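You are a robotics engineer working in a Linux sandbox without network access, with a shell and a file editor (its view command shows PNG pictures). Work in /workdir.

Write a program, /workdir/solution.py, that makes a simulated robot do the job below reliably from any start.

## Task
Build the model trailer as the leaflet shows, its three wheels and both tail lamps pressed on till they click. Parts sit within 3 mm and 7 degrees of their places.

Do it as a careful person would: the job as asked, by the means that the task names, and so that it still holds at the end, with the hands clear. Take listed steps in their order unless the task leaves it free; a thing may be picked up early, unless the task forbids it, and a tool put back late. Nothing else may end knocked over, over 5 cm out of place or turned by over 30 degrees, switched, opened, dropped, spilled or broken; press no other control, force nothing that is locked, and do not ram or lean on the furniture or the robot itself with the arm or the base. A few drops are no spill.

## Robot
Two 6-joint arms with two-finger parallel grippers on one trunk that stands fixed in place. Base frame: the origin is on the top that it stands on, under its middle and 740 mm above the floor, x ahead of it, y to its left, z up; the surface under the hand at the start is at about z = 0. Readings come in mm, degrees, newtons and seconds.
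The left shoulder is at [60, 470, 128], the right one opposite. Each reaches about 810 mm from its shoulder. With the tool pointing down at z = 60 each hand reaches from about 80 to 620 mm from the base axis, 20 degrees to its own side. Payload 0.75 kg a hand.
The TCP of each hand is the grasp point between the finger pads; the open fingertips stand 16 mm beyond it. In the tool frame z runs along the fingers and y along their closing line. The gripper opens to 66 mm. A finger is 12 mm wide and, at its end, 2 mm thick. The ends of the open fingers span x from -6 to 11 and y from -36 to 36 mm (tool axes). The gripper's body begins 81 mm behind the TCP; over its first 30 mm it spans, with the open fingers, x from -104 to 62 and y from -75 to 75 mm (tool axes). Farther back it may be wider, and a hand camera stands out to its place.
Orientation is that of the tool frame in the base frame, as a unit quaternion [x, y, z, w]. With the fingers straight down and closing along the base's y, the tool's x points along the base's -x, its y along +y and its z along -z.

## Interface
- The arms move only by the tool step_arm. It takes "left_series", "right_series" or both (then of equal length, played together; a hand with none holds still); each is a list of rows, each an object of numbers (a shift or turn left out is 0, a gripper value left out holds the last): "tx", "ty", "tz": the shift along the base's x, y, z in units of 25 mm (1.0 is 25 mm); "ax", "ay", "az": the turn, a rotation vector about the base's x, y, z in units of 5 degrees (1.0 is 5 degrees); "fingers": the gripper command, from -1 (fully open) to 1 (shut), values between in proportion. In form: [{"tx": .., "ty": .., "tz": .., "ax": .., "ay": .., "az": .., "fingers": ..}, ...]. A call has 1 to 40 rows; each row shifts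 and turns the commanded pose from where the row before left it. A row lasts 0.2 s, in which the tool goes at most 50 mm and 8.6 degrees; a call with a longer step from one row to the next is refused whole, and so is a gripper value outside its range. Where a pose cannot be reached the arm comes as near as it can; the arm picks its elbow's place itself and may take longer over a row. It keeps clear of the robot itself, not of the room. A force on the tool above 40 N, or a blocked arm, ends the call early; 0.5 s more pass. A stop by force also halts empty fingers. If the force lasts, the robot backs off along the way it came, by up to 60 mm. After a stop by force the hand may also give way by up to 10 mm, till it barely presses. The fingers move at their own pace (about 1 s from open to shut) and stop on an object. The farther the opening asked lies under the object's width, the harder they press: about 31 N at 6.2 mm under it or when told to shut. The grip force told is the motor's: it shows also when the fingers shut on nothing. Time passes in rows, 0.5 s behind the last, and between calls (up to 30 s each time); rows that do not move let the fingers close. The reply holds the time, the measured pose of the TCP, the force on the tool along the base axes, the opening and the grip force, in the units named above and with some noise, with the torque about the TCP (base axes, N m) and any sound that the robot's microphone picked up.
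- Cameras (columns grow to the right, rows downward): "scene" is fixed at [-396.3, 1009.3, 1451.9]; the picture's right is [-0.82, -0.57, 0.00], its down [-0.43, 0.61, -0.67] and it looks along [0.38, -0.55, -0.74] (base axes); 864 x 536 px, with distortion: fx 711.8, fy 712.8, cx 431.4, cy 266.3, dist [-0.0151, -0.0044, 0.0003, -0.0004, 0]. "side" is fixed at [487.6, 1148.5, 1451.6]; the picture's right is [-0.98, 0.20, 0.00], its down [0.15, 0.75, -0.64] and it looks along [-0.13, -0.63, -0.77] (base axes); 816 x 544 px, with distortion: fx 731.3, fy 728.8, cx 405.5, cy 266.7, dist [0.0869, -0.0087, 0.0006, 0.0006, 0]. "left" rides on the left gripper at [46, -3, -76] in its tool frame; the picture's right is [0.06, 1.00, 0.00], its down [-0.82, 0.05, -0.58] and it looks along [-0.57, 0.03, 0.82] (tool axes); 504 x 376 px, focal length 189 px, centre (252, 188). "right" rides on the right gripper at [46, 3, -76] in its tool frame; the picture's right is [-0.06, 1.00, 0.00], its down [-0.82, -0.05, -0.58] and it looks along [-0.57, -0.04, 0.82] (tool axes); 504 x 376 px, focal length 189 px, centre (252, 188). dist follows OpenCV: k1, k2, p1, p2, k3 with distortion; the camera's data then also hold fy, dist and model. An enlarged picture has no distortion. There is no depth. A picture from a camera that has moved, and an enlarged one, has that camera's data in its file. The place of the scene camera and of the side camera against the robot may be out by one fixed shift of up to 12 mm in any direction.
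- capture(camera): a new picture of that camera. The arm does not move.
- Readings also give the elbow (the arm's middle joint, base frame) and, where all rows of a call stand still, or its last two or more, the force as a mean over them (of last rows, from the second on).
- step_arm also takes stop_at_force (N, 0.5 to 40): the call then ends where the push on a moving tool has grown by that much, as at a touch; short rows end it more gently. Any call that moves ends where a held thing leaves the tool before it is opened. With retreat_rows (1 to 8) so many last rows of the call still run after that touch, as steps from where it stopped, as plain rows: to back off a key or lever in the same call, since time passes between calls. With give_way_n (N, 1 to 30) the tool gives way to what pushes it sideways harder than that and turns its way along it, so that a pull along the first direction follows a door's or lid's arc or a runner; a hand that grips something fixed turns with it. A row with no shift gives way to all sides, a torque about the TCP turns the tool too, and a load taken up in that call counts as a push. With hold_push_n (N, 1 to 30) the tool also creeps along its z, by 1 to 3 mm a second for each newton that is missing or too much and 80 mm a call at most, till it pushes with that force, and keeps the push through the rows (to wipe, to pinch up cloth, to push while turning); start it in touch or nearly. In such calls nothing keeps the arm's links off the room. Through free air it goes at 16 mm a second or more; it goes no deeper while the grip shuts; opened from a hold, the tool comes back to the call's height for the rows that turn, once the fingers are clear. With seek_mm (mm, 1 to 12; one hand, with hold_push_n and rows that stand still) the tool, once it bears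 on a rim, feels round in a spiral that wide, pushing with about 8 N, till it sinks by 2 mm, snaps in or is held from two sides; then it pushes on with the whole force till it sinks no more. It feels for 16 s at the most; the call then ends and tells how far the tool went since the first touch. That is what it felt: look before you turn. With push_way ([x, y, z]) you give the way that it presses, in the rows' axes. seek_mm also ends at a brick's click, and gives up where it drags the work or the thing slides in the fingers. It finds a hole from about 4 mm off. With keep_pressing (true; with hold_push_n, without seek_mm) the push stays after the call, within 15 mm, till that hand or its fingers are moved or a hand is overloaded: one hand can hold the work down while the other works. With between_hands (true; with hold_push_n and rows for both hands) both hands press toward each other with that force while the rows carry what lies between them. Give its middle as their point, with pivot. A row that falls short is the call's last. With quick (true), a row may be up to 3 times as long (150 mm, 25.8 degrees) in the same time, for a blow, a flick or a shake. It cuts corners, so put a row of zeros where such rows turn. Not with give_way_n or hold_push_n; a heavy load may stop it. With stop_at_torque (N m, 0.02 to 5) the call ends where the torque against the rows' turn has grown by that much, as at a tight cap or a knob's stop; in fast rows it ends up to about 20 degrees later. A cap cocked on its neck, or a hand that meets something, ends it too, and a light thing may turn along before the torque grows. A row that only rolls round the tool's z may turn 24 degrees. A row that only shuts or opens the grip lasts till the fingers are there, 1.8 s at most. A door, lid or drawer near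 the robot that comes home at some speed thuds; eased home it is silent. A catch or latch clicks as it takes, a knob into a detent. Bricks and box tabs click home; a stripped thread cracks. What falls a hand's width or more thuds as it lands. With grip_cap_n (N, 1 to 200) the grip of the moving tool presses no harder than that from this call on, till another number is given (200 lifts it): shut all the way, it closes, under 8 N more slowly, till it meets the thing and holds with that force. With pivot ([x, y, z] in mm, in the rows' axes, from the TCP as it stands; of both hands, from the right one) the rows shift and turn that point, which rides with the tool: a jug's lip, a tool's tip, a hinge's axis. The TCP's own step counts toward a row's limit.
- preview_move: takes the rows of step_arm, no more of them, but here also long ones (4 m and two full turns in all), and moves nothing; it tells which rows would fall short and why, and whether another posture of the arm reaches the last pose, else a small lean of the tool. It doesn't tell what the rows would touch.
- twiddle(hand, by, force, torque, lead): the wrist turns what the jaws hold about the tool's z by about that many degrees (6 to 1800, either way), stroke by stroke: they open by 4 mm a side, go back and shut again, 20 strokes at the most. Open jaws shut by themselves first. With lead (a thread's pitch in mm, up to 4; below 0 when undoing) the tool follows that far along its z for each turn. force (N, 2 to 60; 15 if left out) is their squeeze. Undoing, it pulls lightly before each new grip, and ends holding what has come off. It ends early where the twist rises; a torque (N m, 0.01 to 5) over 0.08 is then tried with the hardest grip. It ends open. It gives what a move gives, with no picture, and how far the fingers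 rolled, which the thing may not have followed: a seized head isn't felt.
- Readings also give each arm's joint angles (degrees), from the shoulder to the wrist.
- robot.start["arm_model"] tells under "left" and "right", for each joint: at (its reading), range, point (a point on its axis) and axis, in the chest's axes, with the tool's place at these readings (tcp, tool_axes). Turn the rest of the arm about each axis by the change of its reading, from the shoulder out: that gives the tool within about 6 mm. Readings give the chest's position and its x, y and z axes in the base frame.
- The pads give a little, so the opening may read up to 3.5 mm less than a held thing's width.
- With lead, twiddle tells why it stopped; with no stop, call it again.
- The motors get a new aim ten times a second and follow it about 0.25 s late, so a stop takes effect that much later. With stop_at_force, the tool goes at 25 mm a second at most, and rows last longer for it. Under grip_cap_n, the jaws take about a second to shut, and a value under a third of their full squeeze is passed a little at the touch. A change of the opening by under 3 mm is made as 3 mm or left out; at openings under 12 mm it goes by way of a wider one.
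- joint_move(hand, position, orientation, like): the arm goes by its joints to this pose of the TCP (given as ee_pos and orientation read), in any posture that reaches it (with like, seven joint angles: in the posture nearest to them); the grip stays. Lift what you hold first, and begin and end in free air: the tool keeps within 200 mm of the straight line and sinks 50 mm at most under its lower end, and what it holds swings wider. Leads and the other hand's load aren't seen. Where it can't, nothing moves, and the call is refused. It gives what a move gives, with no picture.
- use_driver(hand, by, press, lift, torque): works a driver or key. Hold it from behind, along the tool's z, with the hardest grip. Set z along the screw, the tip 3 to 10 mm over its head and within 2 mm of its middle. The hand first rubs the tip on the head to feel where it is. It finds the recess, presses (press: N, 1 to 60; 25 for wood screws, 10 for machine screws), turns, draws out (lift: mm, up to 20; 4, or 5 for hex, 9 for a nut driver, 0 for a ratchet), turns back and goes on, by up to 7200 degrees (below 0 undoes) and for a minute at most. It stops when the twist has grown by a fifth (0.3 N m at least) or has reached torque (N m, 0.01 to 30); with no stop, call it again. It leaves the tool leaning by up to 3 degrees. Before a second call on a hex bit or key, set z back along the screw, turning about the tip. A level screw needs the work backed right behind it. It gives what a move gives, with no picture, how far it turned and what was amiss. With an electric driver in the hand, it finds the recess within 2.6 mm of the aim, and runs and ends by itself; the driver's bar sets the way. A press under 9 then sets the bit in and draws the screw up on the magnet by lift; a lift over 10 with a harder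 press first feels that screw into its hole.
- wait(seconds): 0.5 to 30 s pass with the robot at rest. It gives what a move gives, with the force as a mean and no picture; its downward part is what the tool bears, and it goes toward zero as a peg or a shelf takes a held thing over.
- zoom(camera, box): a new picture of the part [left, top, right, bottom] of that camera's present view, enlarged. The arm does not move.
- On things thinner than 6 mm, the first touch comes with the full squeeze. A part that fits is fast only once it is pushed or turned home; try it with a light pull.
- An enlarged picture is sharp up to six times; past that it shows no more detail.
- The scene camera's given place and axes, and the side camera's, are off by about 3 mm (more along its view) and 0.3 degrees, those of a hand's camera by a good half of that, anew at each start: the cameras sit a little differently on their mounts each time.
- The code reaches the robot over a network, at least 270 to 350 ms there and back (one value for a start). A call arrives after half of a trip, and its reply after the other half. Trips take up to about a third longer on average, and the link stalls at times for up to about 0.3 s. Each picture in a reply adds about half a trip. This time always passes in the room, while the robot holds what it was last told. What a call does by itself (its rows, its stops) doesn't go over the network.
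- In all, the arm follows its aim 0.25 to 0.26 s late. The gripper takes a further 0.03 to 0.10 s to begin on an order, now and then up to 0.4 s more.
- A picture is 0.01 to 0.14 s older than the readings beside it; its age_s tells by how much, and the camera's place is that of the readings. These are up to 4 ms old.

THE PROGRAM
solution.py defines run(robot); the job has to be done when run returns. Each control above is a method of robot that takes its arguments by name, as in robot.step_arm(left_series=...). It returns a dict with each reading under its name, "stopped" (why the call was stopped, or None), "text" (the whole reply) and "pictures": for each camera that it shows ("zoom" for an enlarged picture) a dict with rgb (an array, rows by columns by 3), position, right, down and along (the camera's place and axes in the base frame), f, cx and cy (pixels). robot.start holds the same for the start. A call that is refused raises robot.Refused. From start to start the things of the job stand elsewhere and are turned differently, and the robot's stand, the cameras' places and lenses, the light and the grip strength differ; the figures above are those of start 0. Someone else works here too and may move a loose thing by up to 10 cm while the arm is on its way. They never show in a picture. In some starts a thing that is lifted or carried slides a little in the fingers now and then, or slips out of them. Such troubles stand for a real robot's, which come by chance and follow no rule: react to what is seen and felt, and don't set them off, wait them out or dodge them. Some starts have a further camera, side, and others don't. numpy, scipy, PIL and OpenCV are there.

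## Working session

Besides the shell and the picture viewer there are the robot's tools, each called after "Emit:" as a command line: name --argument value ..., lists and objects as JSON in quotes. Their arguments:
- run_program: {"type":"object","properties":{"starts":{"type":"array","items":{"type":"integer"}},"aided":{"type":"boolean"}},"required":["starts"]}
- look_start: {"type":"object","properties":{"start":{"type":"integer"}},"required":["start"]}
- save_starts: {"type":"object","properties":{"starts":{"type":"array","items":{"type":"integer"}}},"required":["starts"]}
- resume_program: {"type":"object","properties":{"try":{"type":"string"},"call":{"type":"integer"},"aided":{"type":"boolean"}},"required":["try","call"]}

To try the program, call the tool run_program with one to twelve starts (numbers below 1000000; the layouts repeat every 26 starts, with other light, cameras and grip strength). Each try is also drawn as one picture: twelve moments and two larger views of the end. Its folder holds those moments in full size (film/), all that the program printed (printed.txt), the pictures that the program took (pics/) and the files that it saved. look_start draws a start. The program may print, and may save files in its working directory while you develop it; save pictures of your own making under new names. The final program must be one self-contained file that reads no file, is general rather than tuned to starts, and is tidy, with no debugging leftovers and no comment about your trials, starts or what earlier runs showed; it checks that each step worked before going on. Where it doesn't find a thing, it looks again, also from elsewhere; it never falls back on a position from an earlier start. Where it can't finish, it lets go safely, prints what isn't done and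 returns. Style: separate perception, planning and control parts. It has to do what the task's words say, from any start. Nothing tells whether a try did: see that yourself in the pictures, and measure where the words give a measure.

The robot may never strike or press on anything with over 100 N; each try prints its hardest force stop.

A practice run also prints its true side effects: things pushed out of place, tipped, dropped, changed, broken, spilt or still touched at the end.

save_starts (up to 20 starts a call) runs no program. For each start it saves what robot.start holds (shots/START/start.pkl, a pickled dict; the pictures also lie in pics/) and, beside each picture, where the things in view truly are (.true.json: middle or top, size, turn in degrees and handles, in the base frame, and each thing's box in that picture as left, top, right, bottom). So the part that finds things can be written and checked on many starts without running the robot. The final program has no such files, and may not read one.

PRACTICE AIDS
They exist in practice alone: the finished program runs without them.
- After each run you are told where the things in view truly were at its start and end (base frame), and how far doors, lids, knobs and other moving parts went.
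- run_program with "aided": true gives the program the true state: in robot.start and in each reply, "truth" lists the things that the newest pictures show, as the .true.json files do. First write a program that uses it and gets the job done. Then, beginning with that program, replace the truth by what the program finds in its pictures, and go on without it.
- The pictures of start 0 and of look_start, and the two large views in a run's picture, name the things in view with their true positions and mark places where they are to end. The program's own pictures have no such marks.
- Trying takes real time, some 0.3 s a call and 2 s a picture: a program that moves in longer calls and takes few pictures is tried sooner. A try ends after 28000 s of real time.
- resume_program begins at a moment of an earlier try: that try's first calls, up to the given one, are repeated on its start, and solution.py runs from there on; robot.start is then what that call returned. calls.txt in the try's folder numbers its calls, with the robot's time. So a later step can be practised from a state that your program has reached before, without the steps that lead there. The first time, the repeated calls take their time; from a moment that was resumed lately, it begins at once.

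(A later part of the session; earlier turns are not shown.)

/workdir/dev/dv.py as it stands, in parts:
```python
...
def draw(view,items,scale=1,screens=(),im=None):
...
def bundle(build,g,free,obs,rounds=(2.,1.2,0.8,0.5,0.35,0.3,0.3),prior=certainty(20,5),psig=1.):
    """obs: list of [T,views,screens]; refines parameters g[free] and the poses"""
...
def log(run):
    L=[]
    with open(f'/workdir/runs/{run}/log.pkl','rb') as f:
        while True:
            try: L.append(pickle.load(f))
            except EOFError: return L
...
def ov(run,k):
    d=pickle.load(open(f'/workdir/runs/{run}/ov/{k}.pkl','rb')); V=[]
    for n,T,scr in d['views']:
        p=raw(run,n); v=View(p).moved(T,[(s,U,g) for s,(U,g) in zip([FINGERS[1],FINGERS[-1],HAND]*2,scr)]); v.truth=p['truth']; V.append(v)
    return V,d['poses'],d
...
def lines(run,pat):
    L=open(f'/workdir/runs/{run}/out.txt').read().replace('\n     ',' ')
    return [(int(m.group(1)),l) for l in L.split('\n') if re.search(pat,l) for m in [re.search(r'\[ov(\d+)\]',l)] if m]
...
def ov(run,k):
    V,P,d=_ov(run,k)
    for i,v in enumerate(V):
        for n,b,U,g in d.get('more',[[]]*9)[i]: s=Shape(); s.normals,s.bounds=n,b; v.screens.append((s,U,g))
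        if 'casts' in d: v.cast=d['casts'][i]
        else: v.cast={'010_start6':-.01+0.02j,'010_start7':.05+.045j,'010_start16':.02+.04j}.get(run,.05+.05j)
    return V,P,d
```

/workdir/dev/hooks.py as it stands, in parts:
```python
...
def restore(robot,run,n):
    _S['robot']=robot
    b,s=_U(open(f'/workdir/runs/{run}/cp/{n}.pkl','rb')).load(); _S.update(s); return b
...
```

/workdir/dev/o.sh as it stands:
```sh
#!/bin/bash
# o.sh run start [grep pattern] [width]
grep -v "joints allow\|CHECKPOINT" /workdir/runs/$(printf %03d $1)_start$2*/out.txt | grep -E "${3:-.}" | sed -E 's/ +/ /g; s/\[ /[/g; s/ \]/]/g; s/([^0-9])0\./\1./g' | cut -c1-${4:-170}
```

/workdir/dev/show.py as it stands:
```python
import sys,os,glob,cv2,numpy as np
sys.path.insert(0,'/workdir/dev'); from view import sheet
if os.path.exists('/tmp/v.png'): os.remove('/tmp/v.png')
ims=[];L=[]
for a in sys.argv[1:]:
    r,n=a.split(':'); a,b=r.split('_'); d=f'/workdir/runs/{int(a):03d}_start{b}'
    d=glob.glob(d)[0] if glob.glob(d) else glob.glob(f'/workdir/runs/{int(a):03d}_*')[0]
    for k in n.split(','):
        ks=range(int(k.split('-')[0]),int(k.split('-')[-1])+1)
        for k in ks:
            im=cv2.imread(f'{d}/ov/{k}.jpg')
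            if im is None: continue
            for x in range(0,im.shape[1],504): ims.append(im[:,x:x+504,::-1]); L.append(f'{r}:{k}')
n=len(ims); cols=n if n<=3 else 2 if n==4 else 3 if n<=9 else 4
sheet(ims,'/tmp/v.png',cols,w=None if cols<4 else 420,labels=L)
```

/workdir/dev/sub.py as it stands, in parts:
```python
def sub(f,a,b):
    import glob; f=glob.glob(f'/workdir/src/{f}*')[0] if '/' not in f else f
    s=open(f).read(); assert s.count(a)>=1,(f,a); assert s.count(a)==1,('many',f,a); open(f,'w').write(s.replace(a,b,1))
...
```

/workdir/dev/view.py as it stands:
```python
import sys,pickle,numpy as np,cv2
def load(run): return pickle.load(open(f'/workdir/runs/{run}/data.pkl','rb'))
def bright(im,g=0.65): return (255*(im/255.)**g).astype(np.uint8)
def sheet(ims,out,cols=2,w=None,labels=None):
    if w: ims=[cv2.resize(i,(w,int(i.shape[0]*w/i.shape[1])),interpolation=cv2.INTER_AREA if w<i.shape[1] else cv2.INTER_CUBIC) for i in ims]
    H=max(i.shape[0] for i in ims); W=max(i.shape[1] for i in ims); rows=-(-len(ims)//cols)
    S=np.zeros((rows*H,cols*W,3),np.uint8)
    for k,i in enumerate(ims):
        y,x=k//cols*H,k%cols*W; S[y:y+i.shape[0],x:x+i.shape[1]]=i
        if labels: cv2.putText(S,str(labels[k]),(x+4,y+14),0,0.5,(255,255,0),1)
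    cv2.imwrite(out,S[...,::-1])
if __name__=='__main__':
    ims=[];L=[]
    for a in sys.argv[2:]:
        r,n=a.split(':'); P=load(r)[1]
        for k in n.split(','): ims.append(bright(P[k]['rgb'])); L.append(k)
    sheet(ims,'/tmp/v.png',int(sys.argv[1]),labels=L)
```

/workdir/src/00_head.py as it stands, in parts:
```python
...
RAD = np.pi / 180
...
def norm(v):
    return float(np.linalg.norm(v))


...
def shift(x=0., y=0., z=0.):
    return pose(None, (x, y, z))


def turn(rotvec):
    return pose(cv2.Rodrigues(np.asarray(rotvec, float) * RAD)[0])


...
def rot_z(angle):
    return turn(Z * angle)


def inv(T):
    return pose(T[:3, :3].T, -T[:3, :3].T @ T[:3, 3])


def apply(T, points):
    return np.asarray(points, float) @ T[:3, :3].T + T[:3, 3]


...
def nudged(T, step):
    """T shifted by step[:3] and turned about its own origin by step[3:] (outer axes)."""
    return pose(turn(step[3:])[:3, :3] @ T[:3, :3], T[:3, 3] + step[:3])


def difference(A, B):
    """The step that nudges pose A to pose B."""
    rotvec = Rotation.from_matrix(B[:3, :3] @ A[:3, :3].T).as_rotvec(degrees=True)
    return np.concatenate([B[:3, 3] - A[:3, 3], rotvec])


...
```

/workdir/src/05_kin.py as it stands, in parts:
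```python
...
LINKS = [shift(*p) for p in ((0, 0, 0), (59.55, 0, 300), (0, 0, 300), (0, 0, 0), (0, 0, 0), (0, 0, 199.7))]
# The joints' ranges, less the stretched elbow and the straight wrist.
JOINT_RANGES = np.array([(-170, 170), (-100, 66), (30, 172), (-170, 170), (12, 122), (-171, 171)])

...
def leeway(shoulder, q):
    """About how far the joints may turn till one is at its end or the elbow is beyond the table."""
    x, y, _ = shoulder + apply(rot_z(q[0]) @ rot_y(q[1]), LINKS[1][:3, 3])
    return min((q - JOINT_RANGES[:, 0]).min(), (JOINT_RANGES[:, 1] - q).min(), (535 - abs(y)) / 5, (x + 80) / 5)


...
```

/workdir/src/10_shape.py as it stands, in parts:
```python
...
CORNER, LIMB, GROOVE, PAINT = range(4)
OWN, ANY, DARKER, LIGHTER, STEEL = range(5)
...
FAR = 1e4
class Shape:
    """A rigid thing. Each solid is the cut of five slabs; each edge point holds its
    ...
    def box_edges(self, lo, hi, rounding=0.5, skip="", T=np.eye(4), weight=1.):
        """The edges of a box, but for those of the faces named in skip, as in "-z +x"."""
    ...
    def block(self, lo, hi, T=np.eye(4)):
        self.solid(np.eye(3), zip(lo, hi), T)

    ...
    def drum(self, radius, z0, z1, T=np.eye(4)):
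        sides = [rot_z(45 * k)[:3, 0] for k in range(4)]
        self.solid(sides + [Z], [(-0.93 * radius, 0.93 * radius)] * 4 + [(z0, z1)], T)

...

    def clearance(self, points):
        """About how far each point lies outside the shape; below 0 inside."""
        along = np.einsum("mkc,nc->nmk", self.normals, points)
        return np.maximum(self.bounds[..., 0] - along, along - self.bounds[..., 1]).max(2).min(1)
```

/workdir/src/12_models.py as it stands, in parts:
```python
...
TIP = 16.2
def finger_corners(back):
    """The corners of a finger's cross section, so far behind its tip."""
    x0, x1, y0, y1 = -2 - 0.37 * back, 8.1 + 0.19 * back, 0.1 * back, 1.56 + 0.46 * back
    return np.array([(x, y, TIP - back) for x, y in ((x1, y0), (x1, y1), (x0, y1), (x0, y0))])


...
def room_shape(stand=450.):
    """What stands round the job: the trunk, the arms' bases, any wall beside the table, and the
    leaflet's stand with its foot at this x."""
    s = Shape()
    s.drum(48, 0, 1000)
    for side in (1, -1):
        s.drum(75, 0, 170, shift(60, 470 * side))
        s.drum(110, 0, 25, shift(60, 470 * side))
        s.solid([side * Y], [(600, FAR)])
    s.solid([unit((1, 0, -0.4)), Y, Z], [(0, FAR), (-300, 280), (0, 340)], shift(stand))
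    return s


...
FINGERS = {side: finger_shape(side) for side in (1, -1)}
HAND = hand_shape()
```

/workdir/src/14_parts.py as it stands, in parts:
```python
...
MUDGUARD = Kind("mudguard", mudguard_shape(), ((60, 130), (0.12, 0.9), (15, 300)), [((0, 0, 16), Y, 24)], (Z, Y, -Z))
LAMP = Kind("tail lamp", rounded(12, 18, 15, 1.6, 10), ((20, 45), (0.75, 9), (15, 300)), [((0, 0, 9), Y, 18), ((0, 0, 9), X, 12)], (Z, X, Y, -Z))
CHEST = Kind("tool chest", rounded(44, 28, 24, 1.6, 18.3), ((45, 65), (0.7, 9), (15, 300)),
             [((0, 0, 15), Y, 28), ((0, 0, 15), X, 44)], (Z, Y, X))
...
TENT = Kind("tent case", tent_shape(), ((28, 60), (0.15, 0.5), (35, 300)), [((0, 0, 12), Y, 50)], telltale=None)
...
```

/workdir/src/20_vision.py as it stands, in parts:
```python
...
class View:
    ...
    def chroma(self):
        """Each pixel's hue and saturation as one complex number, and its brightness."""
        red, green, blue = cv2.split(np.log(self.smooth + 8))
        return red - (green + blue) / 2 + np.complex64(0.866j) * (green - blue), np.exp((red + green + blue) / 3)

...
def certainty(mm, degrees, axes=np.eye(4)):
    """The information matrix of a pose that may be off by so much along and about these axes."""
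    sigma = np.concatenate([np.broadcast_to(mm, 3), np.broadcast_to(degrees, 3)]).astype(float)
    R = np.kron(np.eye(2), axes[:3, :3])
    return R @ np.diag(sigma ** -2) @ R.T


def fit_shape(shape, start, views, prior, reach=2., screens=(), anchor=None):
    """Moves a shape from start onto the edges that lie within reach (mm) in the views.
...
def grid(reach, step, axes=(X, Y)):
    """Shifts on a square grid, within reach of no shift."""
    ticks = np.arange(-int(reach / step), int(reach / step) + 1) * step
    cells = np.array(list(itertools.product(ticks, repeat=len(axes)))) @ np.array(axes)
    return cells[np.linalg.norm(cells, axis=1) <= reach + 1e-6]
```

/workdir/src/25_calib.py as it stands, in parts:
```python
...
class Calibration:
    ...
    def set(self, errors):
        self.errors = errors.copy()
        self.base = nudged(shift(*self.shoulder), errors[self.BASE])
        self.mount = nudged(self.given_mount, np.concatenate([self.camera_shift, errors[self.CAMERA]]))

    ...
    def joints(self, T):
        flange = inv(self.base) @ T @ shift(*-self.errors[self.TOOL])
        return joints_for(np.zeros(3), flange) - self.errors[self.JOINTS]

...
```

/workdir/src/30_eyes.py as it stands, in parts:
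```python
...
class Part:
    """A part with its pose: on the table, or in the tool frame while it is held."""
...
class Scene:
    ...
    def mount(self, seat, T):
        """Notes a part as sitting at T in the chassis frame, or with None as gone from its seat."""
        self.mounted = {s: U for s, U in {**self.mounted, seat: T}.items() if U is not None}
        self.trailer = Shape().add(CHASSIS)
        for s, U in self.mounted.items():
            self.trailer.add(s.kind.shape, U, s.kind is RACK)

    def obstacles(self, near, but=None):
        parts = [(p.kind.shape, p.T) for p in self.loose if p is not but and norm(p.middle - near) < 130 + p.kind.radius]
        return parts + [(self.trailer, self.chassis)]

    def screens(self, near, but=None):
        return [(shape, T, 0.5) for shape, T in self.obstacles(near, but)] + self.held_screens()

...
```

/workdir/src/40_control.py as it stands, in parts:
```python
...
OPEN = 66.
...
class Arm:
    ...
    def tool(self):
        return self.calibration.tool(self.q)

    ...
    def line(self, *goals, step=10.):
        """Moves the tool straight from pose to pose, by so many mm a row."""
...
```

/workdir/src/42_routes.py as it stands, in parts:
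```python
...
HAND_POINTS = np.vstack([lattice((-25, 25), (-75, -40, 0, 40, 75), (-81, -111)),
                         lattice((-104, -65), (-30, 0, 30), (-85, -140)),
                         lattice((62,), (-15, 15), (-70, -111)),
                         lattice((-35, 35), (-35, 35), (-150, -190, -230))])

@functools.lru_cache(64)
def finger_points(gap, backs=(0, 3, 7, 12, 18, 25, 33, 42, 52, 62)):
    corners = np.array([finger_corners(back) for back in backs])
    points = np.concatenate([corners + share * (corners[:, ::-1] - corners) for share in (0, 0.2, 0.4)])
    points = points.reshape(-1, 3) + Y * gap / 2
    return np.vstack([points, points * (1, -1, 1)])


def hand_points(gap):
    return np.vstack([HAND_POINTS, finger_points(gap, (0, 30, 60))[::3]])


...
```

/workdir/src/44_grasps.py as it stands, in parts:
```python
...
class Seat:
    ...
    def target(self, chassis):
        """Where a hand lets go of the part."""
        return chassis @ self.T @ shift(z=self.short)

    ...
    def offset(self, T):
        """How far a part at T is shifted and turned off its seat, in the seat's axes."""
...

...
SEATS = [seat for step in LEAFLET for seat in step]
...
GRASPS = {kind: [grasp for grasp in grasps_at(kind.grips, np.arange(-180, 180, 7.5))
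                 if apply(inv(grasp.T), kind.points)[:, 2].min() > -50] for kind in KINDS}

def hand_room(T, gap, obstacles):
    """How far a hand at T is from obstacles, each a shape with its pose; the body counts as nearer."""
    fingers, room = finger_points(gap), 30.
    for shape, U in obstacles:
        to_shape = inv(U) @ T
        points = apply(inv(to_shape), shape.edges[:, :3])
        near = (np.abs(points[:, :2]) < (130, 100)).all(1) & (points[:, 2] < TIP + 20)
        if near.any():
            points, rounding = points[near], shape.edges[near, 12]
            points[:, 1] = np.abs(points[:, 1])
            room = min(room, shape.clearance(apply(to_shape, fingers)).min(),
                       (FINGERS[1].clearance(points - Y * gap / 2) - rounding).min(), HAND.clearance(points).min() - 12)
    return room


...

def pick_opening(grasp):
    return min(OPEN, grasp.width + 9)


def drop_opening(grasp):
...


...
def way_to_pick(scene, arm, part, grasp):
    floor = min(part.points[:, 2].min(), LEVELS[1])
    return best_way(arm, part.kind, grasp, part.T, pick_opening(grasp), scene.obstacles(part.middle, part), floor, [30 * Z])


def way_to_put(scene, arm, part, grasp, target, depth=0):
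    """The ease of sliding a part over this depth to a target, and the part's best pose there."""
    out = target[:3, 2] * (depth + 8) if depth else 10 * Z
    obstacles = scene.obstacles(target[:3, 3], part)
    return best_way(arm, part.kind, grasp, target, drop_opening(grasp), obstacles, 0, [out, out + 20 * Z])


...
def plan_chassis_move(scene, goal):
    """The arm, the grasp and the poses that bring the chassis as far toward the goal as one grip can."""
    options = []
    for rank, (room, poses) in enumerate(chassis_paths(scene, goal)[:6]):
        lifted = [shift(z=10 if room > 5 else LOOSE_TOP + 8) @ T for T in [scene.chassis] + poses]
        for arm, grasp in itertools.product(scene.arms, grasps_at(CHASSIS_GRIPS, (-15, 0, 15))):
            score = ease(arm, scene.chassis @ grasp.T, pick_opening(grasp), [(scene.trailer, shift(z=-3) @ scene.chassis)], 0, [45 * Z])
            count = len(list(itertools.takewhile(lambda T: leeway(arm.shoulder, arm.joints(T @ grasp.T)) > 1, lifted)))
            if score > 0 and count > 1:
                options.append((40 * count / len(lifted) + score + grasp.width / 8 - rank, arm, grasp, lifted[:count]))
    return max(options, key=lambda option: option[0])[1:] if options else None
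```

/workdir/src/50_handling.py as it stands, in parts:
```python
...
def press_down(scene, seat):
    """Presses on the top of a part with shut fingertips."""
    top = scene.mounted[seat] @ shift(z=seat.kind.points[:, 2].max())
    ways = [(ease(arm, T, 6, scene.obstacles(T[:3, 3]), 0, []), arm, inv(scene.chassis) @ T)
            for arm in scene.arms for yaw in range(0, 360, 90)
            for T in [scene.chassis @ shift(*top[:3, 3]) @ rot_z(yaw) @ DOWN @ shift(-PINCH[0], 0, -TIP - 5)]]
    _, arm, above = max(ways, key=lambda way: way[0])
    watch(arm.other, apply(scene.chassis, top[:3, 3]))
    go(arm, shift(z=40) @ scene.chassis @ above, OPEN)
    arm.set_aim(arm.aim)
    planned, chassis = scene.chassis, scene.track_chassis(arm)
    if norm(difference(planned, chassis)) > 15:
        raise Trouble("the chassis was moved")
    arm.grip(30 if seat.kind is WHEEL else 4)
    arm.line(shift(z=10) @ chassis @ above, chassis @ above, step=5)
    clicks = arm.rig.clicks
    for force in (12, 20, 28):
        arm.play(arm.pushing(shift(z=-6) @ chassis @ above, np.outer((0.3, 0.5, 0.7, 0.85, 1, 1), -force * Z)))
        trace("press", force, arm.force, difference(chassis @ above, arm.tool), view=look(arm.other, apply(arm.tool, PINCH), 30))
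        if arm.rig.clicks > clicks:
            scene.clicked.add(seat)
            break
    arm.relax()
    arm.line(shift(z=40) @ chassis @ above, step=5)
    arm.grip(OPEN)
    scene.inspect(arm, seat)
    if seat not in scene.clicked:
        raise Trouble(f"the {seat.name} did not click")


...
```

View /tmp/v.png

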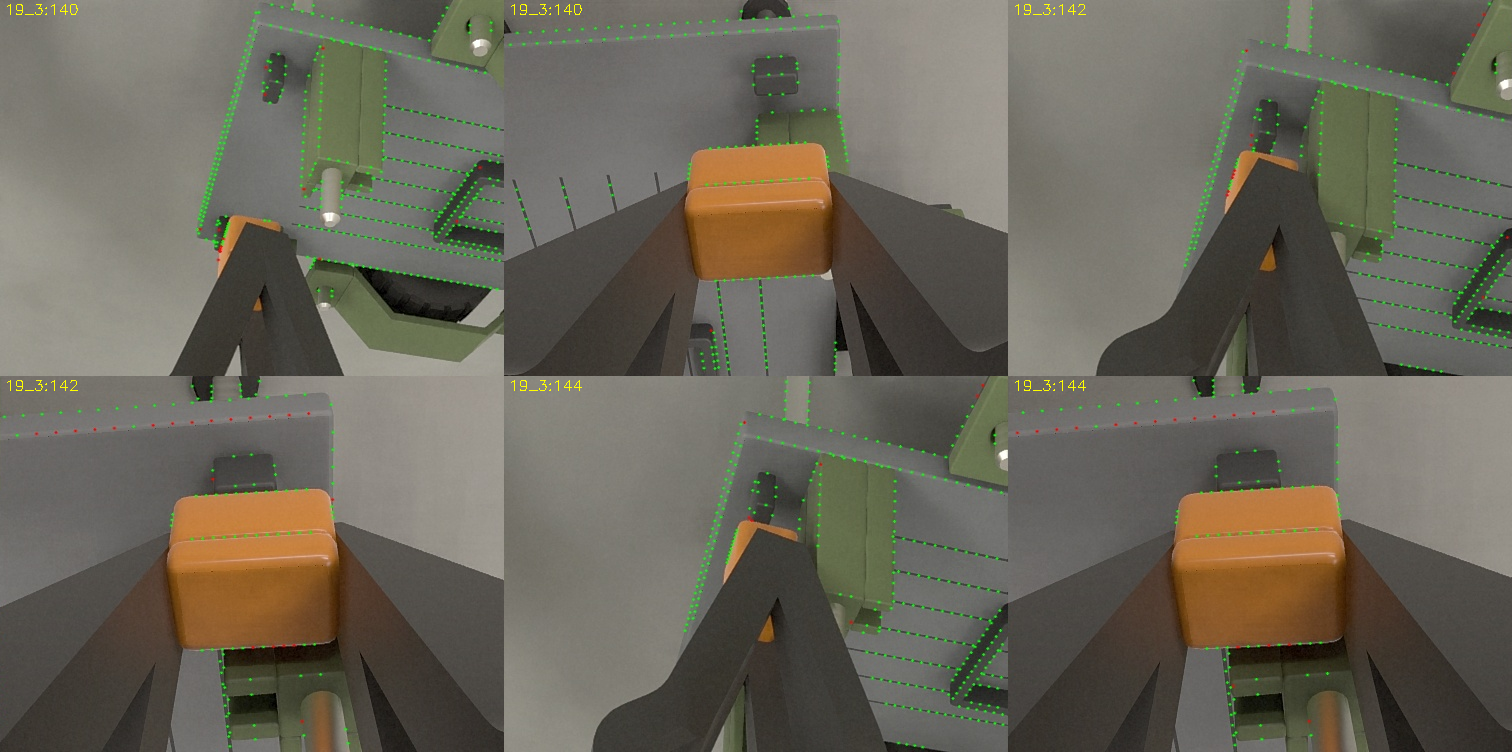

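```bash
cd /workdir && dev/o.sh 19 14 "squeeze|snap" 150 | head -7; dev/o.sh 19 14 "" 100 | awk -F'[# ]' '$2>=1014 && $2<=1031' | cut -c1-75;  dev/o.sh 19 3 "" 100 | awk -F'[# ]' '$2>=738 && $2<=760' | cut -c1-75; sed -n 250,258p runs/019_start14/calls.txt | cut -c1-160; python dev/show.py 19_3:150,153,154
```

```text
#247 466s squeeze 6 [-1. 8. 3.6] [1.65 -2.56 .71] [-.9 -7.2 4.4] [1.69 1.23 1.7] 0 [ov86]
#250 469s squeeze 12 [-2.2 13.4 1.3] [2.04 -2.75 .3] [-2.1 -13.3 5.3] [2.37 1.35 .71] 0 [ov87]
#253 472s squeeze 18 [-2. 17.7 .] [2.49 -2.05 .01] [-1.1 -16.1 3.7] [2.84 2.19 .92] 0 [ov88]
#254 475s TEXT None heard: snap
#256 475s squeeze 24 [-2.2 18.2 .3] [2.75 -3.19 .52] [-4. -21.5 4.6] [3.47 2.36 1.09] 0 [ov89]
#259 477s squeeze 30 [-1.8 23.2 1.6] [3.15 -3.51 .82] [-.6 -22.8 5.7] [5.28 2.85 1.26] 0 [ov90]
#1026 1530s TEXT None heard: snap
#1014 1516s gauge .98 off [-.03 -.06 7.88 .39 -.97 .] inhand [-.1 -. .17 .0
#1014 1516s ENTER spare wheel 0 sunk 3.12 [.28 .08 .43]
#1016 1522s push 10 [-2.1 -3. 10.5] 50.40
#1020 1522s gauge 1.01 off [-.06 -.12 1.48 -.06 .11 .] inhand [.03 -.01 -.0
#1021 1526s push 18 [-3.5 -6.7 14.9] 50.40
#1025 1526s gauge 1.01 off [-.07 -.06 1.37 -. .09 -.] inhand [-.02 .01 .01 
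#1026 1530s TEXT None heard: snap
#1026 1530s push 26 [2.6 2.7 21.2] 50.40
#1030 1530s gauge 1.02 off [.11 .1 .32 -.17 -.01 .] inhand [.05 . -.11 -.03
#738 1246s gauge 1.06 off [-.34 -.08 2.76 -.35 -.12 .] inhand [.2 -.03 -.06
#738 1246s ENTER spare wheel 1 sunk 8.24 [.06 .04 -.]
#740 1252s push 10 [1. -3.6 9.9] 49.10
#744 1252s gauge 1.10 off [-.29 -.12 1.39 .33 .1 -.] inhand [-.12 .02 .02 -
#745 1256s push 18 [-.1 -2.1 14.9] 49.10
#749 1256s gauge 1.10 off [-.17 -.35 1.25 .4 .1 -.] inhand [.02 . -.02 .01 
#750 1261s TEXT None heard: snap
#750 1261s push 26 [5.2 -10.6 20.2] 49.10
#754 1261s gauge 1.09 off [-.09 -.13 .33 .43 .03 .] inhand [-.03 .03 .02 -.
250 469.7 s zoom
251 471.8 s step_arm
252 472.1 s zoom
253 472.5 s zoom
254 474.6 s step_arm
255 474.9 s zoom
256 475.3 s zoom
257 477.3 s step_arm
258 477.6 s zoom
```

View /tmp/v.png

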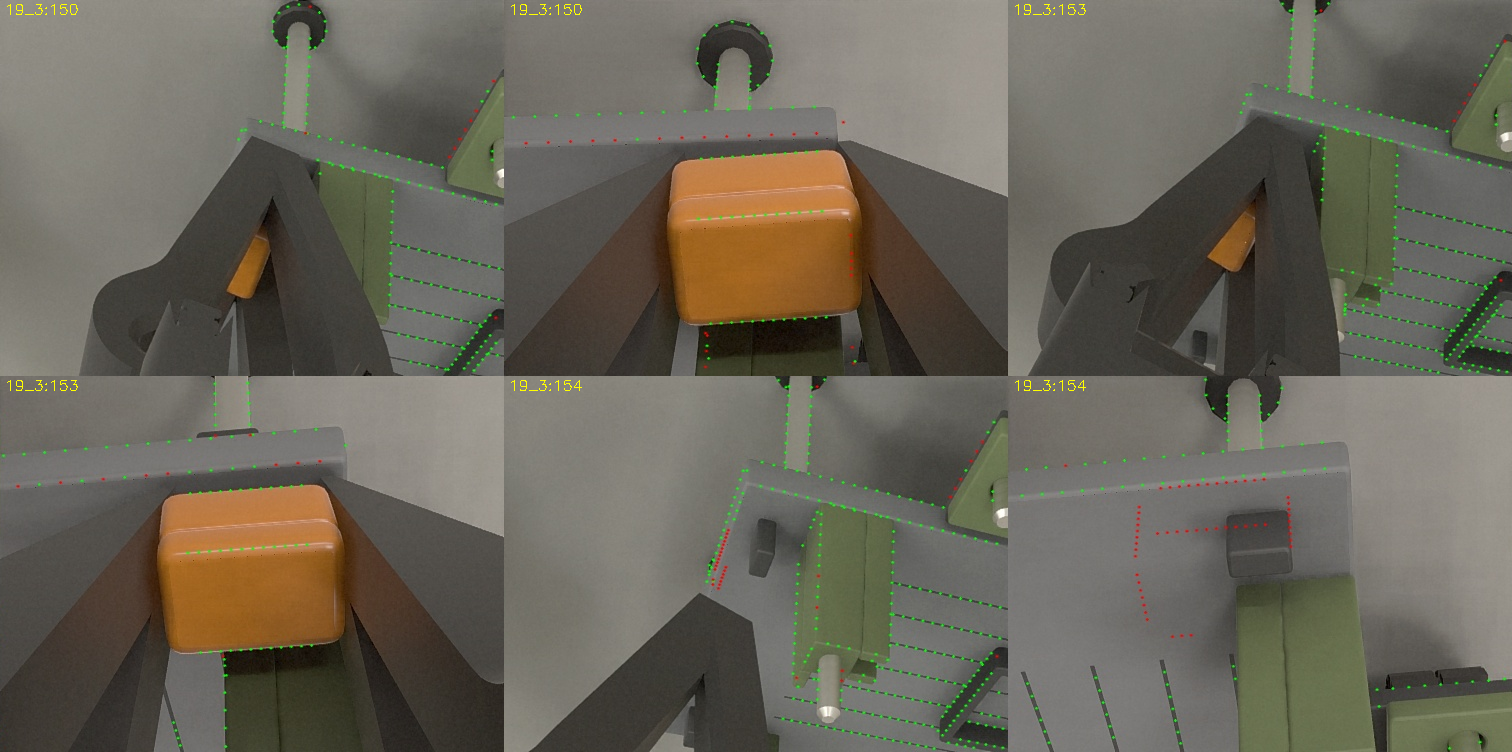

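```bash
cd /workdir && cat dev/sub.py && cp -r src /tmp/src_019 && cat > /tmp/e.py <<'E'
exec(open('/workdir/dev/sub.py').read())
sub('12','''    s.drum(48, 0, 1000)
    for side in (1, -1):
        s.drum(75, 0, 170, shift(60, 470 * side))
        s.drum(110, 0, 25, shift(60, 470 * side))
''','''    s.drum(26, 0, 1000)
    s.drum(54, 0, 60)
    for side in (1, -1):
        s.drum(65, 0, 170, shift(60, 470 * side))
        s.drum(112, 0, 94, shift(60, 470 * side))
''')
sub('05','(30, 172)','(30, 159)')
sub('05',"# The joints' ranges, less the stretched elbow and the straight wrist.","# The joints' ranges, less the stretched or folded elbow and the straight wrist.")
s=open('/workdir/src/44_grasps.py').read()
a=s.index('def hand_room'); b=s.index('def pick_opening')
s=s[:a]+'''def hand_room(T, gaps, obstacles):
    """How far a hand at T is from obstacles, each a shape with its pose, while its fingers go from
    the narrow to the wide gap. The hand's body counts as nearer."""
    fingers, room = np.vstack([finger_points(gap) for gap in gaps]), 10.
    for shape, U in obstacles:
        to_shape = inv(U) @ T
        points = apply(inv(to_shape), shape.edges[:, :3])
        points[:, 1] = np.abs(points[:, 1])
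        if (high := points[:, 2] < -55).any():
            room = min(room, HAND.clearance(points[high]).min() - 12)
        points[:, 1] -= np.clip(points[:, 1] - 1 - 0.25 * (TIP - points[:, 2]), gaps[0] / 2, gaps[1] / 2)
        if (near := (np.abs(points[:, :2]) < 40).all(1) & (points[:, 2] < TIP + room)).any():
            room = min(room, (FINGERS[1].clearance(points[near]) - shape.edges[near, 12]).min())
        room = min(room, shape.least_clearance(apply(to_shape, fingers), room))
    return room


def ease(arm, T, gaps, obstacles, floor, ways):
    """How well a hand can stand at T, draw back, and move off by each of these shifts; below 0 it cannot."""
    slant = np.arccos(np.clip(-T[2, 2], -1, 1)) / RAD
    if slant > 65 or norm(apply(T, -LINKS[5][:3, 3]) - arm.shoulder) > 620:
        return -100.
    poses = [T, T @ shift(z=-40)] + [shift(*way) @ T for way in ways]
    checks = (lambda: 4 * (apply(T, finger_points(gaps[1]))[:, 2].min() - floor),
              lambda: apply(T, HAND_POINTS)[:, 2].min() - floor - 15,
              lambda: min(leeway(arm.shoulder, arm.joints(U)) for U in poses) / 2,
              lambda: arm.rig.room.least_clearance(np.vstack([apply(U, hand_points(OPEN)) for U in poses]), 25) / 2 - 3,
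              lambda: hand_room(T, gaps, obstacles))
    margin = FAR
    for check in checks:
        margin = min(margin, check())
        if margin <= 0:
            return margin
    q = arm.joints(T)
    strain = (slant / 30) ** 2 + (max(0, 60 - q[2]) / 18) ** 2 + (q[5] / 130) ** 2
    return 12 + min(margin, 3) + 0.1 * min(margin, 8) - strain


'''+s[b:]
s=s.replace('''part.T, pick_opening(grasp), scene.obstacles(part.middle, part), floor, [30 * Z])''','''part.T, (grasp.width, pick_opening(grasp)), scene.obstacles(part.middle, part), floor, [30 * Z])''')
s=s.replace('''target, drop_opening(grasp), obstacles''','''target, (grasp.width - 1, drop_opening(grasp)), obstacles''')
s=s.replace('''grasp.T, pick_opening(grasp), [(scene.trailer''','''grasp.T, (grasp.width + 4, pick_opening(grasp)), [(scene.trailer''')
open('/workdir/src/44_grasps.py','w').write(s)
sub('50','ease(arm, T, 6,','ease(arm, T, (4, 6),')
sub('42','''def hand_points(gap):
    return np.vstack([HAND_POINTS, finger_points(gap, (0, 30, 60))[::3]])''','''@functools.lru_cache(64)
def hand_points(gap):
    fingers = np.vstack([finger_corners(back) for back in (0, 30, 60)]) + Y * gap / 2
    return np.vstack([HAND_POINTS, fingers, fingers * (1, -1, 1)])''')
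sub('10','''        along = np.einsum("mkc,nc->nmk", self.normals, points)
        return np.maximum(self.bounds[..., 0] - along, along - self.bounds[..., 1]).max(2).min(1)
''','''        along = self.normals[solids] @ np.transpose(points)
        return np.maximum(self.bounds[solids, :, :1] - along, along - self.bounds[solids, :, 1:]).max(1).min(0)

    def least_clearance(self, points, most):
        """The clearance of the nearest of these points, up to so much."""
        lo, hi = points.min(0), points.max(0)
        middle, half = self.normals @ (lo + hi) / 2, np.abs(self.normals) @ (hi - lo) / 2
        near = (np.maximum(self.bounds[..., 0] - middle, middle - self.bounds[..., 1]) - half).max(1) < most
        return min(most, self.clearance(points, near).min()) if near.any() else most
''')
sub('10','def clearance(self, points):','def clearance(self, points, solids=slice(None)):')
E
python /tmp/e.py; cat src/25_calib.py | sed -n 1,45p; ls runs/019_start14/cp runs/019_start8/cp runs/019_start3/cp runs/019_start11/cp | tr '\n' ' '
```

```text
def sub(f,a,b):
    import glob; f=glob.glob(f'/workdir/src/{f}*')[0] if '/' not in f else f
    s=open(f).read(); assert s.count(a)>=1,(f,a); assert s.count(a)==1,('many',f,a); open(f,'w').write(s.replace(a,b,1))
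def cut(f,a,b,new):
    import glob; f=glob.glob(f'/workdir/src/{f}*')[0] if '/' not in f else f
    s=open(f).read(); i=s.index(a); j=s.index(b,i+1) if b else len(s); open(f,'w').write(s[:i]+new+s[j:])
# =============================================================================
# Perception: where the hands and their cameras truly are
# =============================================================================

class Calibration:
    """The errors of an arm's readings: the offsets of its joints, and how far its base, its
    fingers and its camera sit off their given places."""

    JOINTS, BASE, TOOL, CAMERA = slice(0, 6), slice(6, 12), slice(12, 15), slice(15, 18)
    SPREAD = np.array([1, 0.6, 0.8, 3, 2, 5] + [2, 2, 2, 0.5, 0.5, 0.01] + [1.2, 1.2, 1] + [0.2, 0.2, 0.1])

    def __init__(self, shoulder, given_mount):
        self.shoulder, self.given_mount = shoulder, given_mount
        self.camera_shift = np.zeros(3)
        self.set(np.zeros(len(self.SPREAD)))

    def set(self, errors):
        self.errors = errors.copy()
        self.base = nudged(shift(*self.shoulder), errors[self.BASE])
        self.mount = nudged(self.given_mount, np.concatenate([self.camera_shift, errors[self.CAMERA]]))

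    def tool(self, q):
        return self.base @ chain(np.zeros(3), q + self.errors[self.JOINTS])[0] @ shift(*self.errors[self.TOOL])

    def joints(self, T):
        flange = inv(self.base) @ T @ shift(*-self.errors[self.TOOL])
        return joints_for(np.zeros(3), flange) - self.errors[self.JOINTS]

    def tool_in(self, view):
        """The true pose of the tool when the hand camera took this view."""
        return self.tool(joints_for(self.shoulder, view.given @ inv(self.given_mount)))

    def fit_fingers(self, finger_views):
        """Finds the camera's place on the hand from (view, opening) pairs of the fingers."""
        views = {side: [view.moved(shift(0, -side * gap / 2) @ self.given_mount, ()) for view, gap in finger_views]
                 for side in FINGERS}
        prior = certainty(3, 0.02)
        T = np.eye(4)
        for reach in (4, 1.5, 1):
            fits = [fit_shape(FINGERS[side], T, views[side], prior, reach) for side in FINGERS]
            total = prior + sum(f.information for f in fits)
            T = nudged(T, np.linalg.solve(total, sum(f.information @ difference(T, f.T) for f in fits)))
        if min(f.support for f in fits) < 0.6:
            return False
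        self.camera_shift = -T[:3, 3]
runs/019_start11/cp: 1079.pkl 1364.pkl 216.pkl 246.pkl 344.pkl 495.pkl 550.pkl 697.pkl 728.pkl 89.pkl 939.pkl 996.pkl  runs/019_start14/cp: 1072.pkl 117.pkl 1414.pkl 1528.pkl 1583.pkl 1638.pkl 244.pkl 274.pkl 367.pkl 716.pkl 786.pkl 954.pkl  runs/019_start3/cp: 1099.pkl 1153.pkl 1217.pkl 138.pkl 269.pkl 299.pkl 414.pkl 529.pkl 581.pkl 670.pkl 819.pkl 992.pkl  runs/019_start8/cp: 1004.pkl 1024.pkl 1151.pkl 193.pkl 223.pkl 322.pkl 346.pkl 390.pkl 526.pkl 552.pkl 79.pkl 890.pkl 
```

```bash
cd /workdir && python - <<'E'
exec(open('/workdir/dev/sub.py').read())
sub('14','''((20, 45), (0.75, 9), (15, 300)), [((0, 0, 9), Y, 18), ((0, 0, 9), X, 12)], (Z, X, Y, -Z))''','''((20, 45), (0.75, 9), (15, 300)),
            [((0, 0, 10.5), Y, 18), ((1.5, 0, 10.5), Y, 18), ((0, 0, 8), X, 12)], (Z, X, Y, -Z))''')
E
cat > /tmp/a.py <<'E'
exec(open('/workdir/dev/dv.py').read())
sc=restore(None,'019_start14',117); sc.rig.room=room_shape(440); sc.loose=[]
for a in sc.arms: a.calibration.set(0*a.calibration.errors)
L,R=sc.arms
pre={}
for s in SEATS: pre[s]=sc.trailer; sc.mount(s,s.T)
def best(s,arm,C):
    sc.chassis=C; sc.trailer=pre[s]
    return max(((way_to_put(sc,arm,Part(s.kind,None),g,s.target(C),s.depth)[0],g) for g in GRASPS[s.kind] if s.sideways or g.T[2,2]<-0.7),key=lambda w:w[0])
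if __name__=='__main__':
  t=time.time()
  for yaw in (150,165,180,195,210):
    for x in (225,245,265):
      o=[]
      for y in (-20,0,22):
        C=shift(x,y)@rot_z(yaw); o.append(' '.join(f'{b[0]:4.1f}'+(f'({b[1].T[0,2]:.1f},{b[1].T[0,0]:.0f})' if s.kind is LAMP else '') for s,a in ((SEATS[1],L),(SEATS[3],L),(SEATS[4],R),(SEATS[5],R),(SEATS[7],R)) for b in [best(s,a,C)]))
      print(yaw,x,' | '.join(o))
  print(time.time()-t)
E
python /tmp/a.py | sed 's/-100.0/ -- /g; s/0\.\([0-9],\)/.\1/g'
```

```text
150 225 13.9 15.1 14.9(-.1,-1) -0.0(.0,-1) 15.3 | 14.3 15.2 12.0(.1,1) 15.0(-.1,-1) 15.3 | 14.3 15.2 -1.1(.1,-1) 15.0(-.1,-1) 15.3
150 245 13.2 15.0 14.8(-.1,-1) 15.0(-.1,-1) 15.4 | 14.3 15.2 11.8(.0,-1) 15.0(-.1,-1) 15.4 | 14.3 15.3 -0.5(-.1,-1) 15.0(-.1,-1) 14.9
150 265 13.2 14.9 14.7(-.1,-1) 15.0(-.1,-1) 15.4 | 14.2 15.1 11.5(.0,-1) 15.0(-.1,-1) 15.3 | 14.3 15.3 -0.0(.3,1) 15.0(-.1,-1) 14.6
165 225 13.0 14.7 14.9(-.1,-1) 13.1(-.3,1) 15.5 | 14.1 15.0 14.9(-.1,-1) -0.3(.0,0) 15.3 | 14.2 15.2 14.3(-.1,-1) -0.0(.1,-1) 14.6
165 245 13.0 14.7 14.9(-.1,-1) 13.1(-.3,1) 15.4 | 13.9 15.0 14.8(-.1,-1) 13.1(-.3,1) 15.1 | 14.2 15.2 14.1(-.1,-1) 13.1(-.3,1) 14.6
165 265 13.0 14.6 14.8(-.1,-1) 14.9(-.1,-1) 15.3 | 13.1 14.9 14.8(-.1,-1) 13.6(-.1,-1) 14.7 | 14.2 15.1 12.7(-.1,-1) 14.2(-.1,-1) 14.6
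180 225 -0.3 13.9 13.3(-.3,1) 13.3(-.3,1) 15.5 | 12.9 14.7 12.1(.3,-1) 12.0(.3,-1) 15.0 | 14.1 15.0 13.3(-.3,1) 13.3(-.3,1) 14.6
180 245 -0.5 13.8 13.3(-.3,1) 14.0(-.1,-1) 15.3 | 12.9 14.5 13.3(-.3,1) 13.3(-.3,1) 14.8 | 14.1 15.0 14.7(-.1,-1) 13.3(-.3,1) 14.6
180 265 -0.0 13.6 14.7(-.1,-1) 14.7(-.1,-1) 15.0 | 12.8 14.4 14.7(-.1,-1) 14.7(-.1,-1) 14.5 | 14.0 14.9 14.7(-.1,-1) 14.7(-.1,-1) 14.5
195 225 -0.5 -5.3 -0.0(.1,-1) 14.6(-.1,-1) 15.2 | -0.2 14.2 -0.4(-.1,1) 14.6(-.1,-1) 14.9 | 14.0 14.9 13.4(-.3,1) 14.6(-.1,-1) 14.4
195 245 -0.0 -5.3 13.4(-.3,1) 14.5(-.1,-1) 15.1 | -0.5 13.5 13.5(-.3,1) 14.5(-.1,-1) 14.5 | 13.9 14.8 13.5(-.3,1) 14.5(-.1,-1) 14.1
195 265 -0.0 -5.3 13.5(-.3,1) 14.5(-.1,-1) 15.0 | -0.5 12.3 13.5(-.3,1) 14.5(-.1,-1) 14.4 | 12.7 14.6 14.5(-.1,-1) 14.5(-.1,-1) 13.9
210 225 -0.3 13.0 14.4(-.1,-1) 14.5(-.4,1) 15.2 | 12.7 14.3 14.4(-.1,-1) 14.5(-.4,1) 14.9 | 14.0 14.9 -0.4(.0,1) 14.5(-.4,1) 14.3
210 245 -0.0  8.3 14.5(-.4,1) 14.5(-.4,1) 15.2 | -0.0 13.8 14.5(-.4,1) 14.5(-.4,1) 14.6 | 13.9 14.8 14.3(-.1,-1) 14.5(-.4,1) 14.0
210 265 -0.0 -5.3 14.5(-.4,1) 14.6(-.4,1) 15.0 | -0.5 10.6 14.5(-.4,1) 14.6(-.4,1) 14.5 | 12.7 14.5 14.5(-.4,1) 14.6(-.4,1) 12.9
33.76623558998108
```

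```bash
cd /workdir && cat > /tmp/a.py <<'E'
exec(open('/workdir/dev/dv.py').read())
print([k for k in log('019_start14')[-1][3]][-8:], [l[3].get('heard') for l in log('019_start14') if l[0]==254])
ims=[]
for run,ks in (('019_start3',(142,150,153)),('019_start14',(116,119))):
  for k in ks:
    V,P,d=ov(run,k); tool,H=d['dump']
    v=V[1]; v.screens[:2]=[(s,U@shift(0,sd*1.3),0.6) for (s,U,g),sd in zip(v.screens[:2],(1,-1))]
    T0=tool@H; pinch=apply(T0,(0,0,9))
    slips=[difference(T0,shift(*pinch+way)@turn(a*tool[:3,1])@shift(*-pinch)@T0) for a in (0,-12,12) for way in grid(7,7,(tool[:3,0],tool[:3,2]))]
    pr=certainty((3,1,3),(.8,5,.8),tool); t=time.time()
    F=[fit_shape(LAMP.shape,T0,V,pr,2.5)]+[fit_shape(LAMP.shape,nudged(T0,s),V,pr,6) for s in slips]
    b=max(F,key=lambda f:f.score)
    print(k,round(F[0].support,2),SEATS[4].offset(F[0].T),round(b.support,2),b.count,SEATS[4].offset(b.T),np.sqrt(np.diag(np.linalg.inv(b.information+pr))),round(time.time()-t,1))
    ims.append(draw(V[1],[(LAMP.shape,b.T)]))
ims.append(cv2.imread('runs/019_start3/ov/210.jpg')[...,::-1])
sheet(ims,'/tmp/v.png',3)
E
python /tmp/a.py
```

```text
['right_wrist_torque', 'right_finger_gap', 'right_gripper_force', 'right_joint angles', 'right_elbow', "left joints allow a turn about the tool's z of", 'chest position', 'chest axes'] ['snap']
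142 0.71 [ 0.41 -0.76 16.53 -2.25  0.05  0.54] 0.76 80 [ 0.37 -0.76 16.2  -2.2  -1.24  0.58] [0.12 0.12 0.29 0.63 0.99 0.58] 0.3
150 0.2 [ 3.62 -2.65 -2.04  0.07 -0.76  1.64] 0.64 68 [ 3.07 -3.    7.1   0.35  9.86  1.92] [0.32 0.16 0.47 0.66 1.03 0.65] 0.2
153 0.64 [ 1.43  0.25  3.12 -0.26  0.02 -0.47] 0.64 68 [ 3.45  0.28  7.15 -0.24 18.3  -0.62] [0.39 0.17 0.43 0.64 1.03 0.68] 0.2
116 0.68 [ 3.5  -0.84 13.95 -0.94 -0.21  0.54] 0.75 61 [ 4.07 -0.95 14.   -0.89 -2.74  0.6 ] [0.35 0.2  0.16 0.77 1.58 0.54] 0.3
119 0.69 [-1.19 -3.22  6.98  0.67  2.49 -0.22] 0.73 71 [-0.65 -3.25  7.04  0.66 -0.04 -0.35] [0.13 0.2  0.16 0.78 0.74 0.54] 0.3
```

View /tmp/v.png

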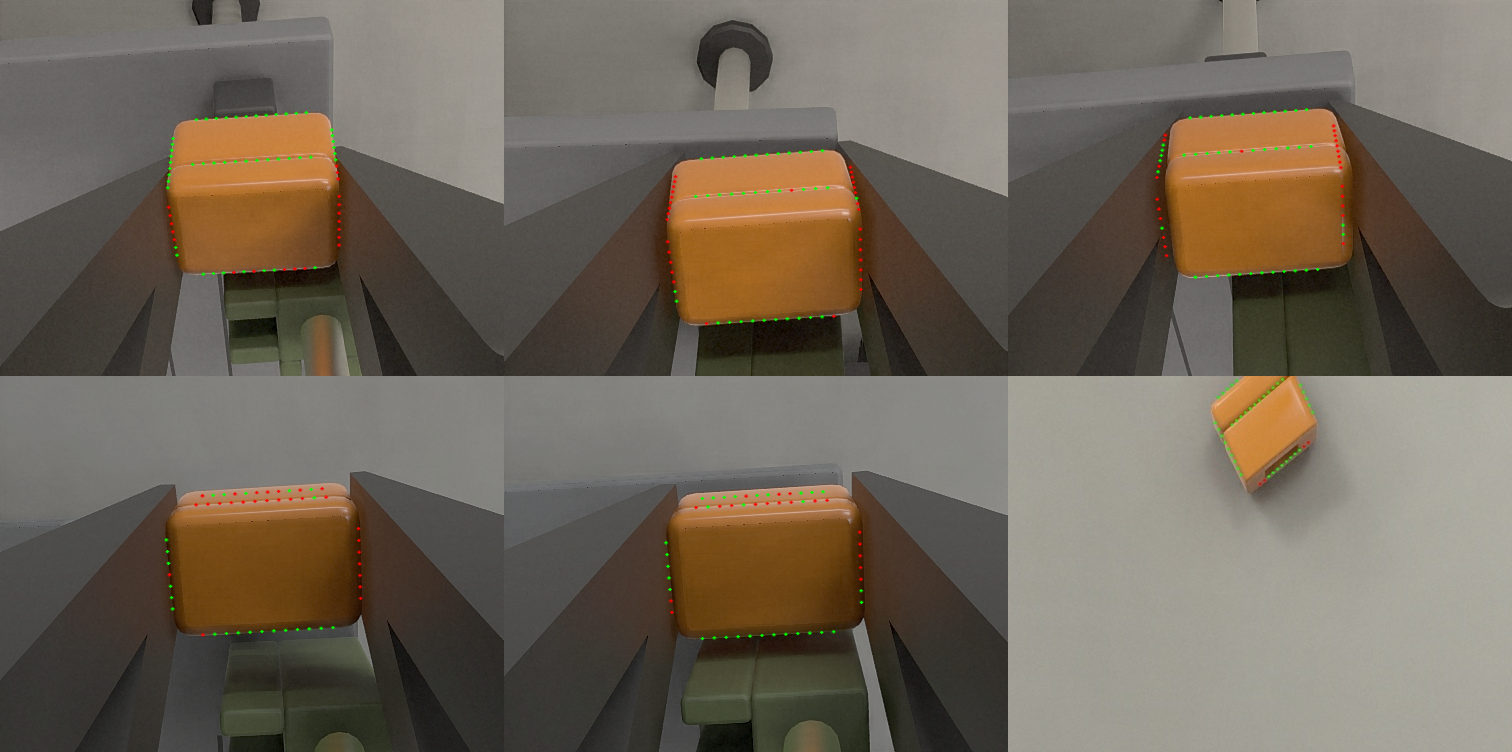

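```bash
cd /workdir && cat > /tmp/a.py <<'E'
exec(open('/workdir/dev/dv.py').read())
def hs(v,*P):
    c,l=v.chroma(); return ' '.join(f'({np.angle(c[y,x]-v.cast,deg=True):.0f},{abs(c[y,x]-v.cast):.2f},{l[y,x]:.0f})' for x,y in P)
V,P,d=ov('019_start14',116); print('lit, top, edge in, refl',hs(V[1],(260,114),(260,190),(172,190),(352,190),(162,190),(365,190)))
V,P,d=ov('019_start3',150); print(hs(V[1],(260,170),(260,270),(175,260),(352,260),(164,260),(364,260)))
def lamp(g):
    s=Shape(1.2,smooth=True)
    s.box_edges((-g['bx'],-g['by'],0),(g['bx'],g['by'],10),g['rb'],'+z'); s.box_edges((-g['lx'],-9,10),(g['lx'],9,g['h']),g['rl'],'-z'); s.block((-5.5,-8.5,.4),(5.5,8.5,14.5))
    for T in (np.eye(4),rot_z(180)):
        s.line((g['lx']-.4,-7,g['seam']),(g['lx']-.4,7,g['seam']),X,X,kind=GROOVE,T=T,weight=.5); s.line((-4,8.6,g['seam']),(4,8.6,g['seam']),Y,Y,kind=GROOVE,T=T,weight=.5)
    s.colour=((10,45),(.4,9),(15,300)); return s
obs=[]
for run,ks in (('019_start3',range(140,150)),('019_start14',range(114,140,2))):
  for k in ks:
    V,P,d=ov(run,k)
    if len(V)<2: continue
    v=V[1]; v.screens[:2]=[(s,U@shift(0,sd*1.3),0.6) for (s,U,g),sd in zip(v.screens[:2],(1,-1))]; obs.append([P[1],V,(),certainty(3,1.5)])
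for s in (3,8,11,14):
  for k,l in lines(f'019_start{s}','(found|refit) tail'):
    V,P,d=ov(f'019_start{s}',k); obs.append([P[0],V,(),certainty(20,(.3,.3,5))])
g=bundle(lamp,dict(bx=6,by=9,lx=6,h=15,rb=.9,rl=1.6,seam=10),['bx','by','lx','h','rb','rl','seam'],obs)
print(np.round([fit_shape(lamp(g),o[0],o[1],o[3],1).support for o in obs],2))
def tent(g):
    s=Shape(1.2,smooth=True); lo,hi=np.array([-g['x'],-g['y'],0]),np.array([g['x'],g['y'],g['h']])
    s.box_edges(lo,hi,g['rt'],'-z'); s.box_edges(lo,hi*(1,1,0)+2*g['rb']*Z,g['rb'],'+z'); s.block(lo+1.2,hi-1.2); s.tint=ANY
    for x in (-19.05, -16.85, 16.85, 19.05): s.line((x*g['k'], -8, g['h']), (x*g['k'], 8, g['h']), Z, Z, kind=PAINT, weight=2)
    s.colour=TENT.shape.colour; return s
obs=[]
for run,ks in (('019_start14',range(339,345)),('019_start3',range(369,377)),('019_start8',range(223,230))):
  for k in ks:
    V,P,d=ov(run,k)
    if len(V)==2: obs.append([P[1],V,(),certainty(3,1.5)])
print(len(obs))
g=bundle(tent,dict(x=35,y=25,h=20,rt=4.3,rb=4.3,k=1),['x','y','h','rt','rb','k'],obs)
print(np.round([fit_shape(tent(g),o[0],o[1],o[3],1).support for o in obs],2), [round(o[0][2,3],1) for o in obs])
ims=[draw(v,[(tent(g),obs[4][0])]) for v in obs[4][1]]
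sc=restore(None,'019_start11',1079); print({s.name:s.offset(T).round(1).tolist() for s,T in sc.mounted.items() if 'rack' in s.name})
sheet(ims,'/tmp/v.png',2)
E
python /tmp/a.py | sed 's/np.float64//g'
```

```text
lit, top, edge in, refl (25,0.55,114) (40,1.59,36) (32,1.21,22) (34,1.27,20) (24,0.58,30) (31,0.98,22)
(34,1.06,94) (40,1.55,59) (41,1.62,45) (37,1.37,27) (28,1.09,18) (32,1.07,23)
bx=5.87, by=8.90, lx=6.23, h=15.30?, rb=1.23?, rl=2.57?, seam=9.92?
[0.92 0.98 0.98 0.97 0.97 0.83 0.97 0.97 0.98 0.98 0.95 0.97 0.83 0.96 0.95 0.89 1.   1.   0.99 0.93 0.93 0.99 0.98 0.98 0.81 0.99 0.98 0.97 0.97 0.98 0.93 0.96 0.98 0.98 0.96 1.  ]
21
x=34.93, y=25.08, h=20.54?, rt=3.97, rb=3.34?, k=1.00
[0.88 0.9  0.9  0.89 0.89 0.89 0.6  0.71 0.73 0.73 0.73 0.67 0.7  0.64 0.86 0.89 0.87 0.87 0.91 0.87 0.89] [(103.0), (92.9), (92.0), (87.4), (87.7), (87.7), (104.4), (91.1), (92.2), (92.9), (93.6), (87.6), (88.1), (88.5), (105.1), (88.0), (95.3), (97.5), (97.9), (84.0), (83.7)]
{'roof rack': [0.1, 1.3, 1.4, 0.3, -0.1, -0.1]}
```

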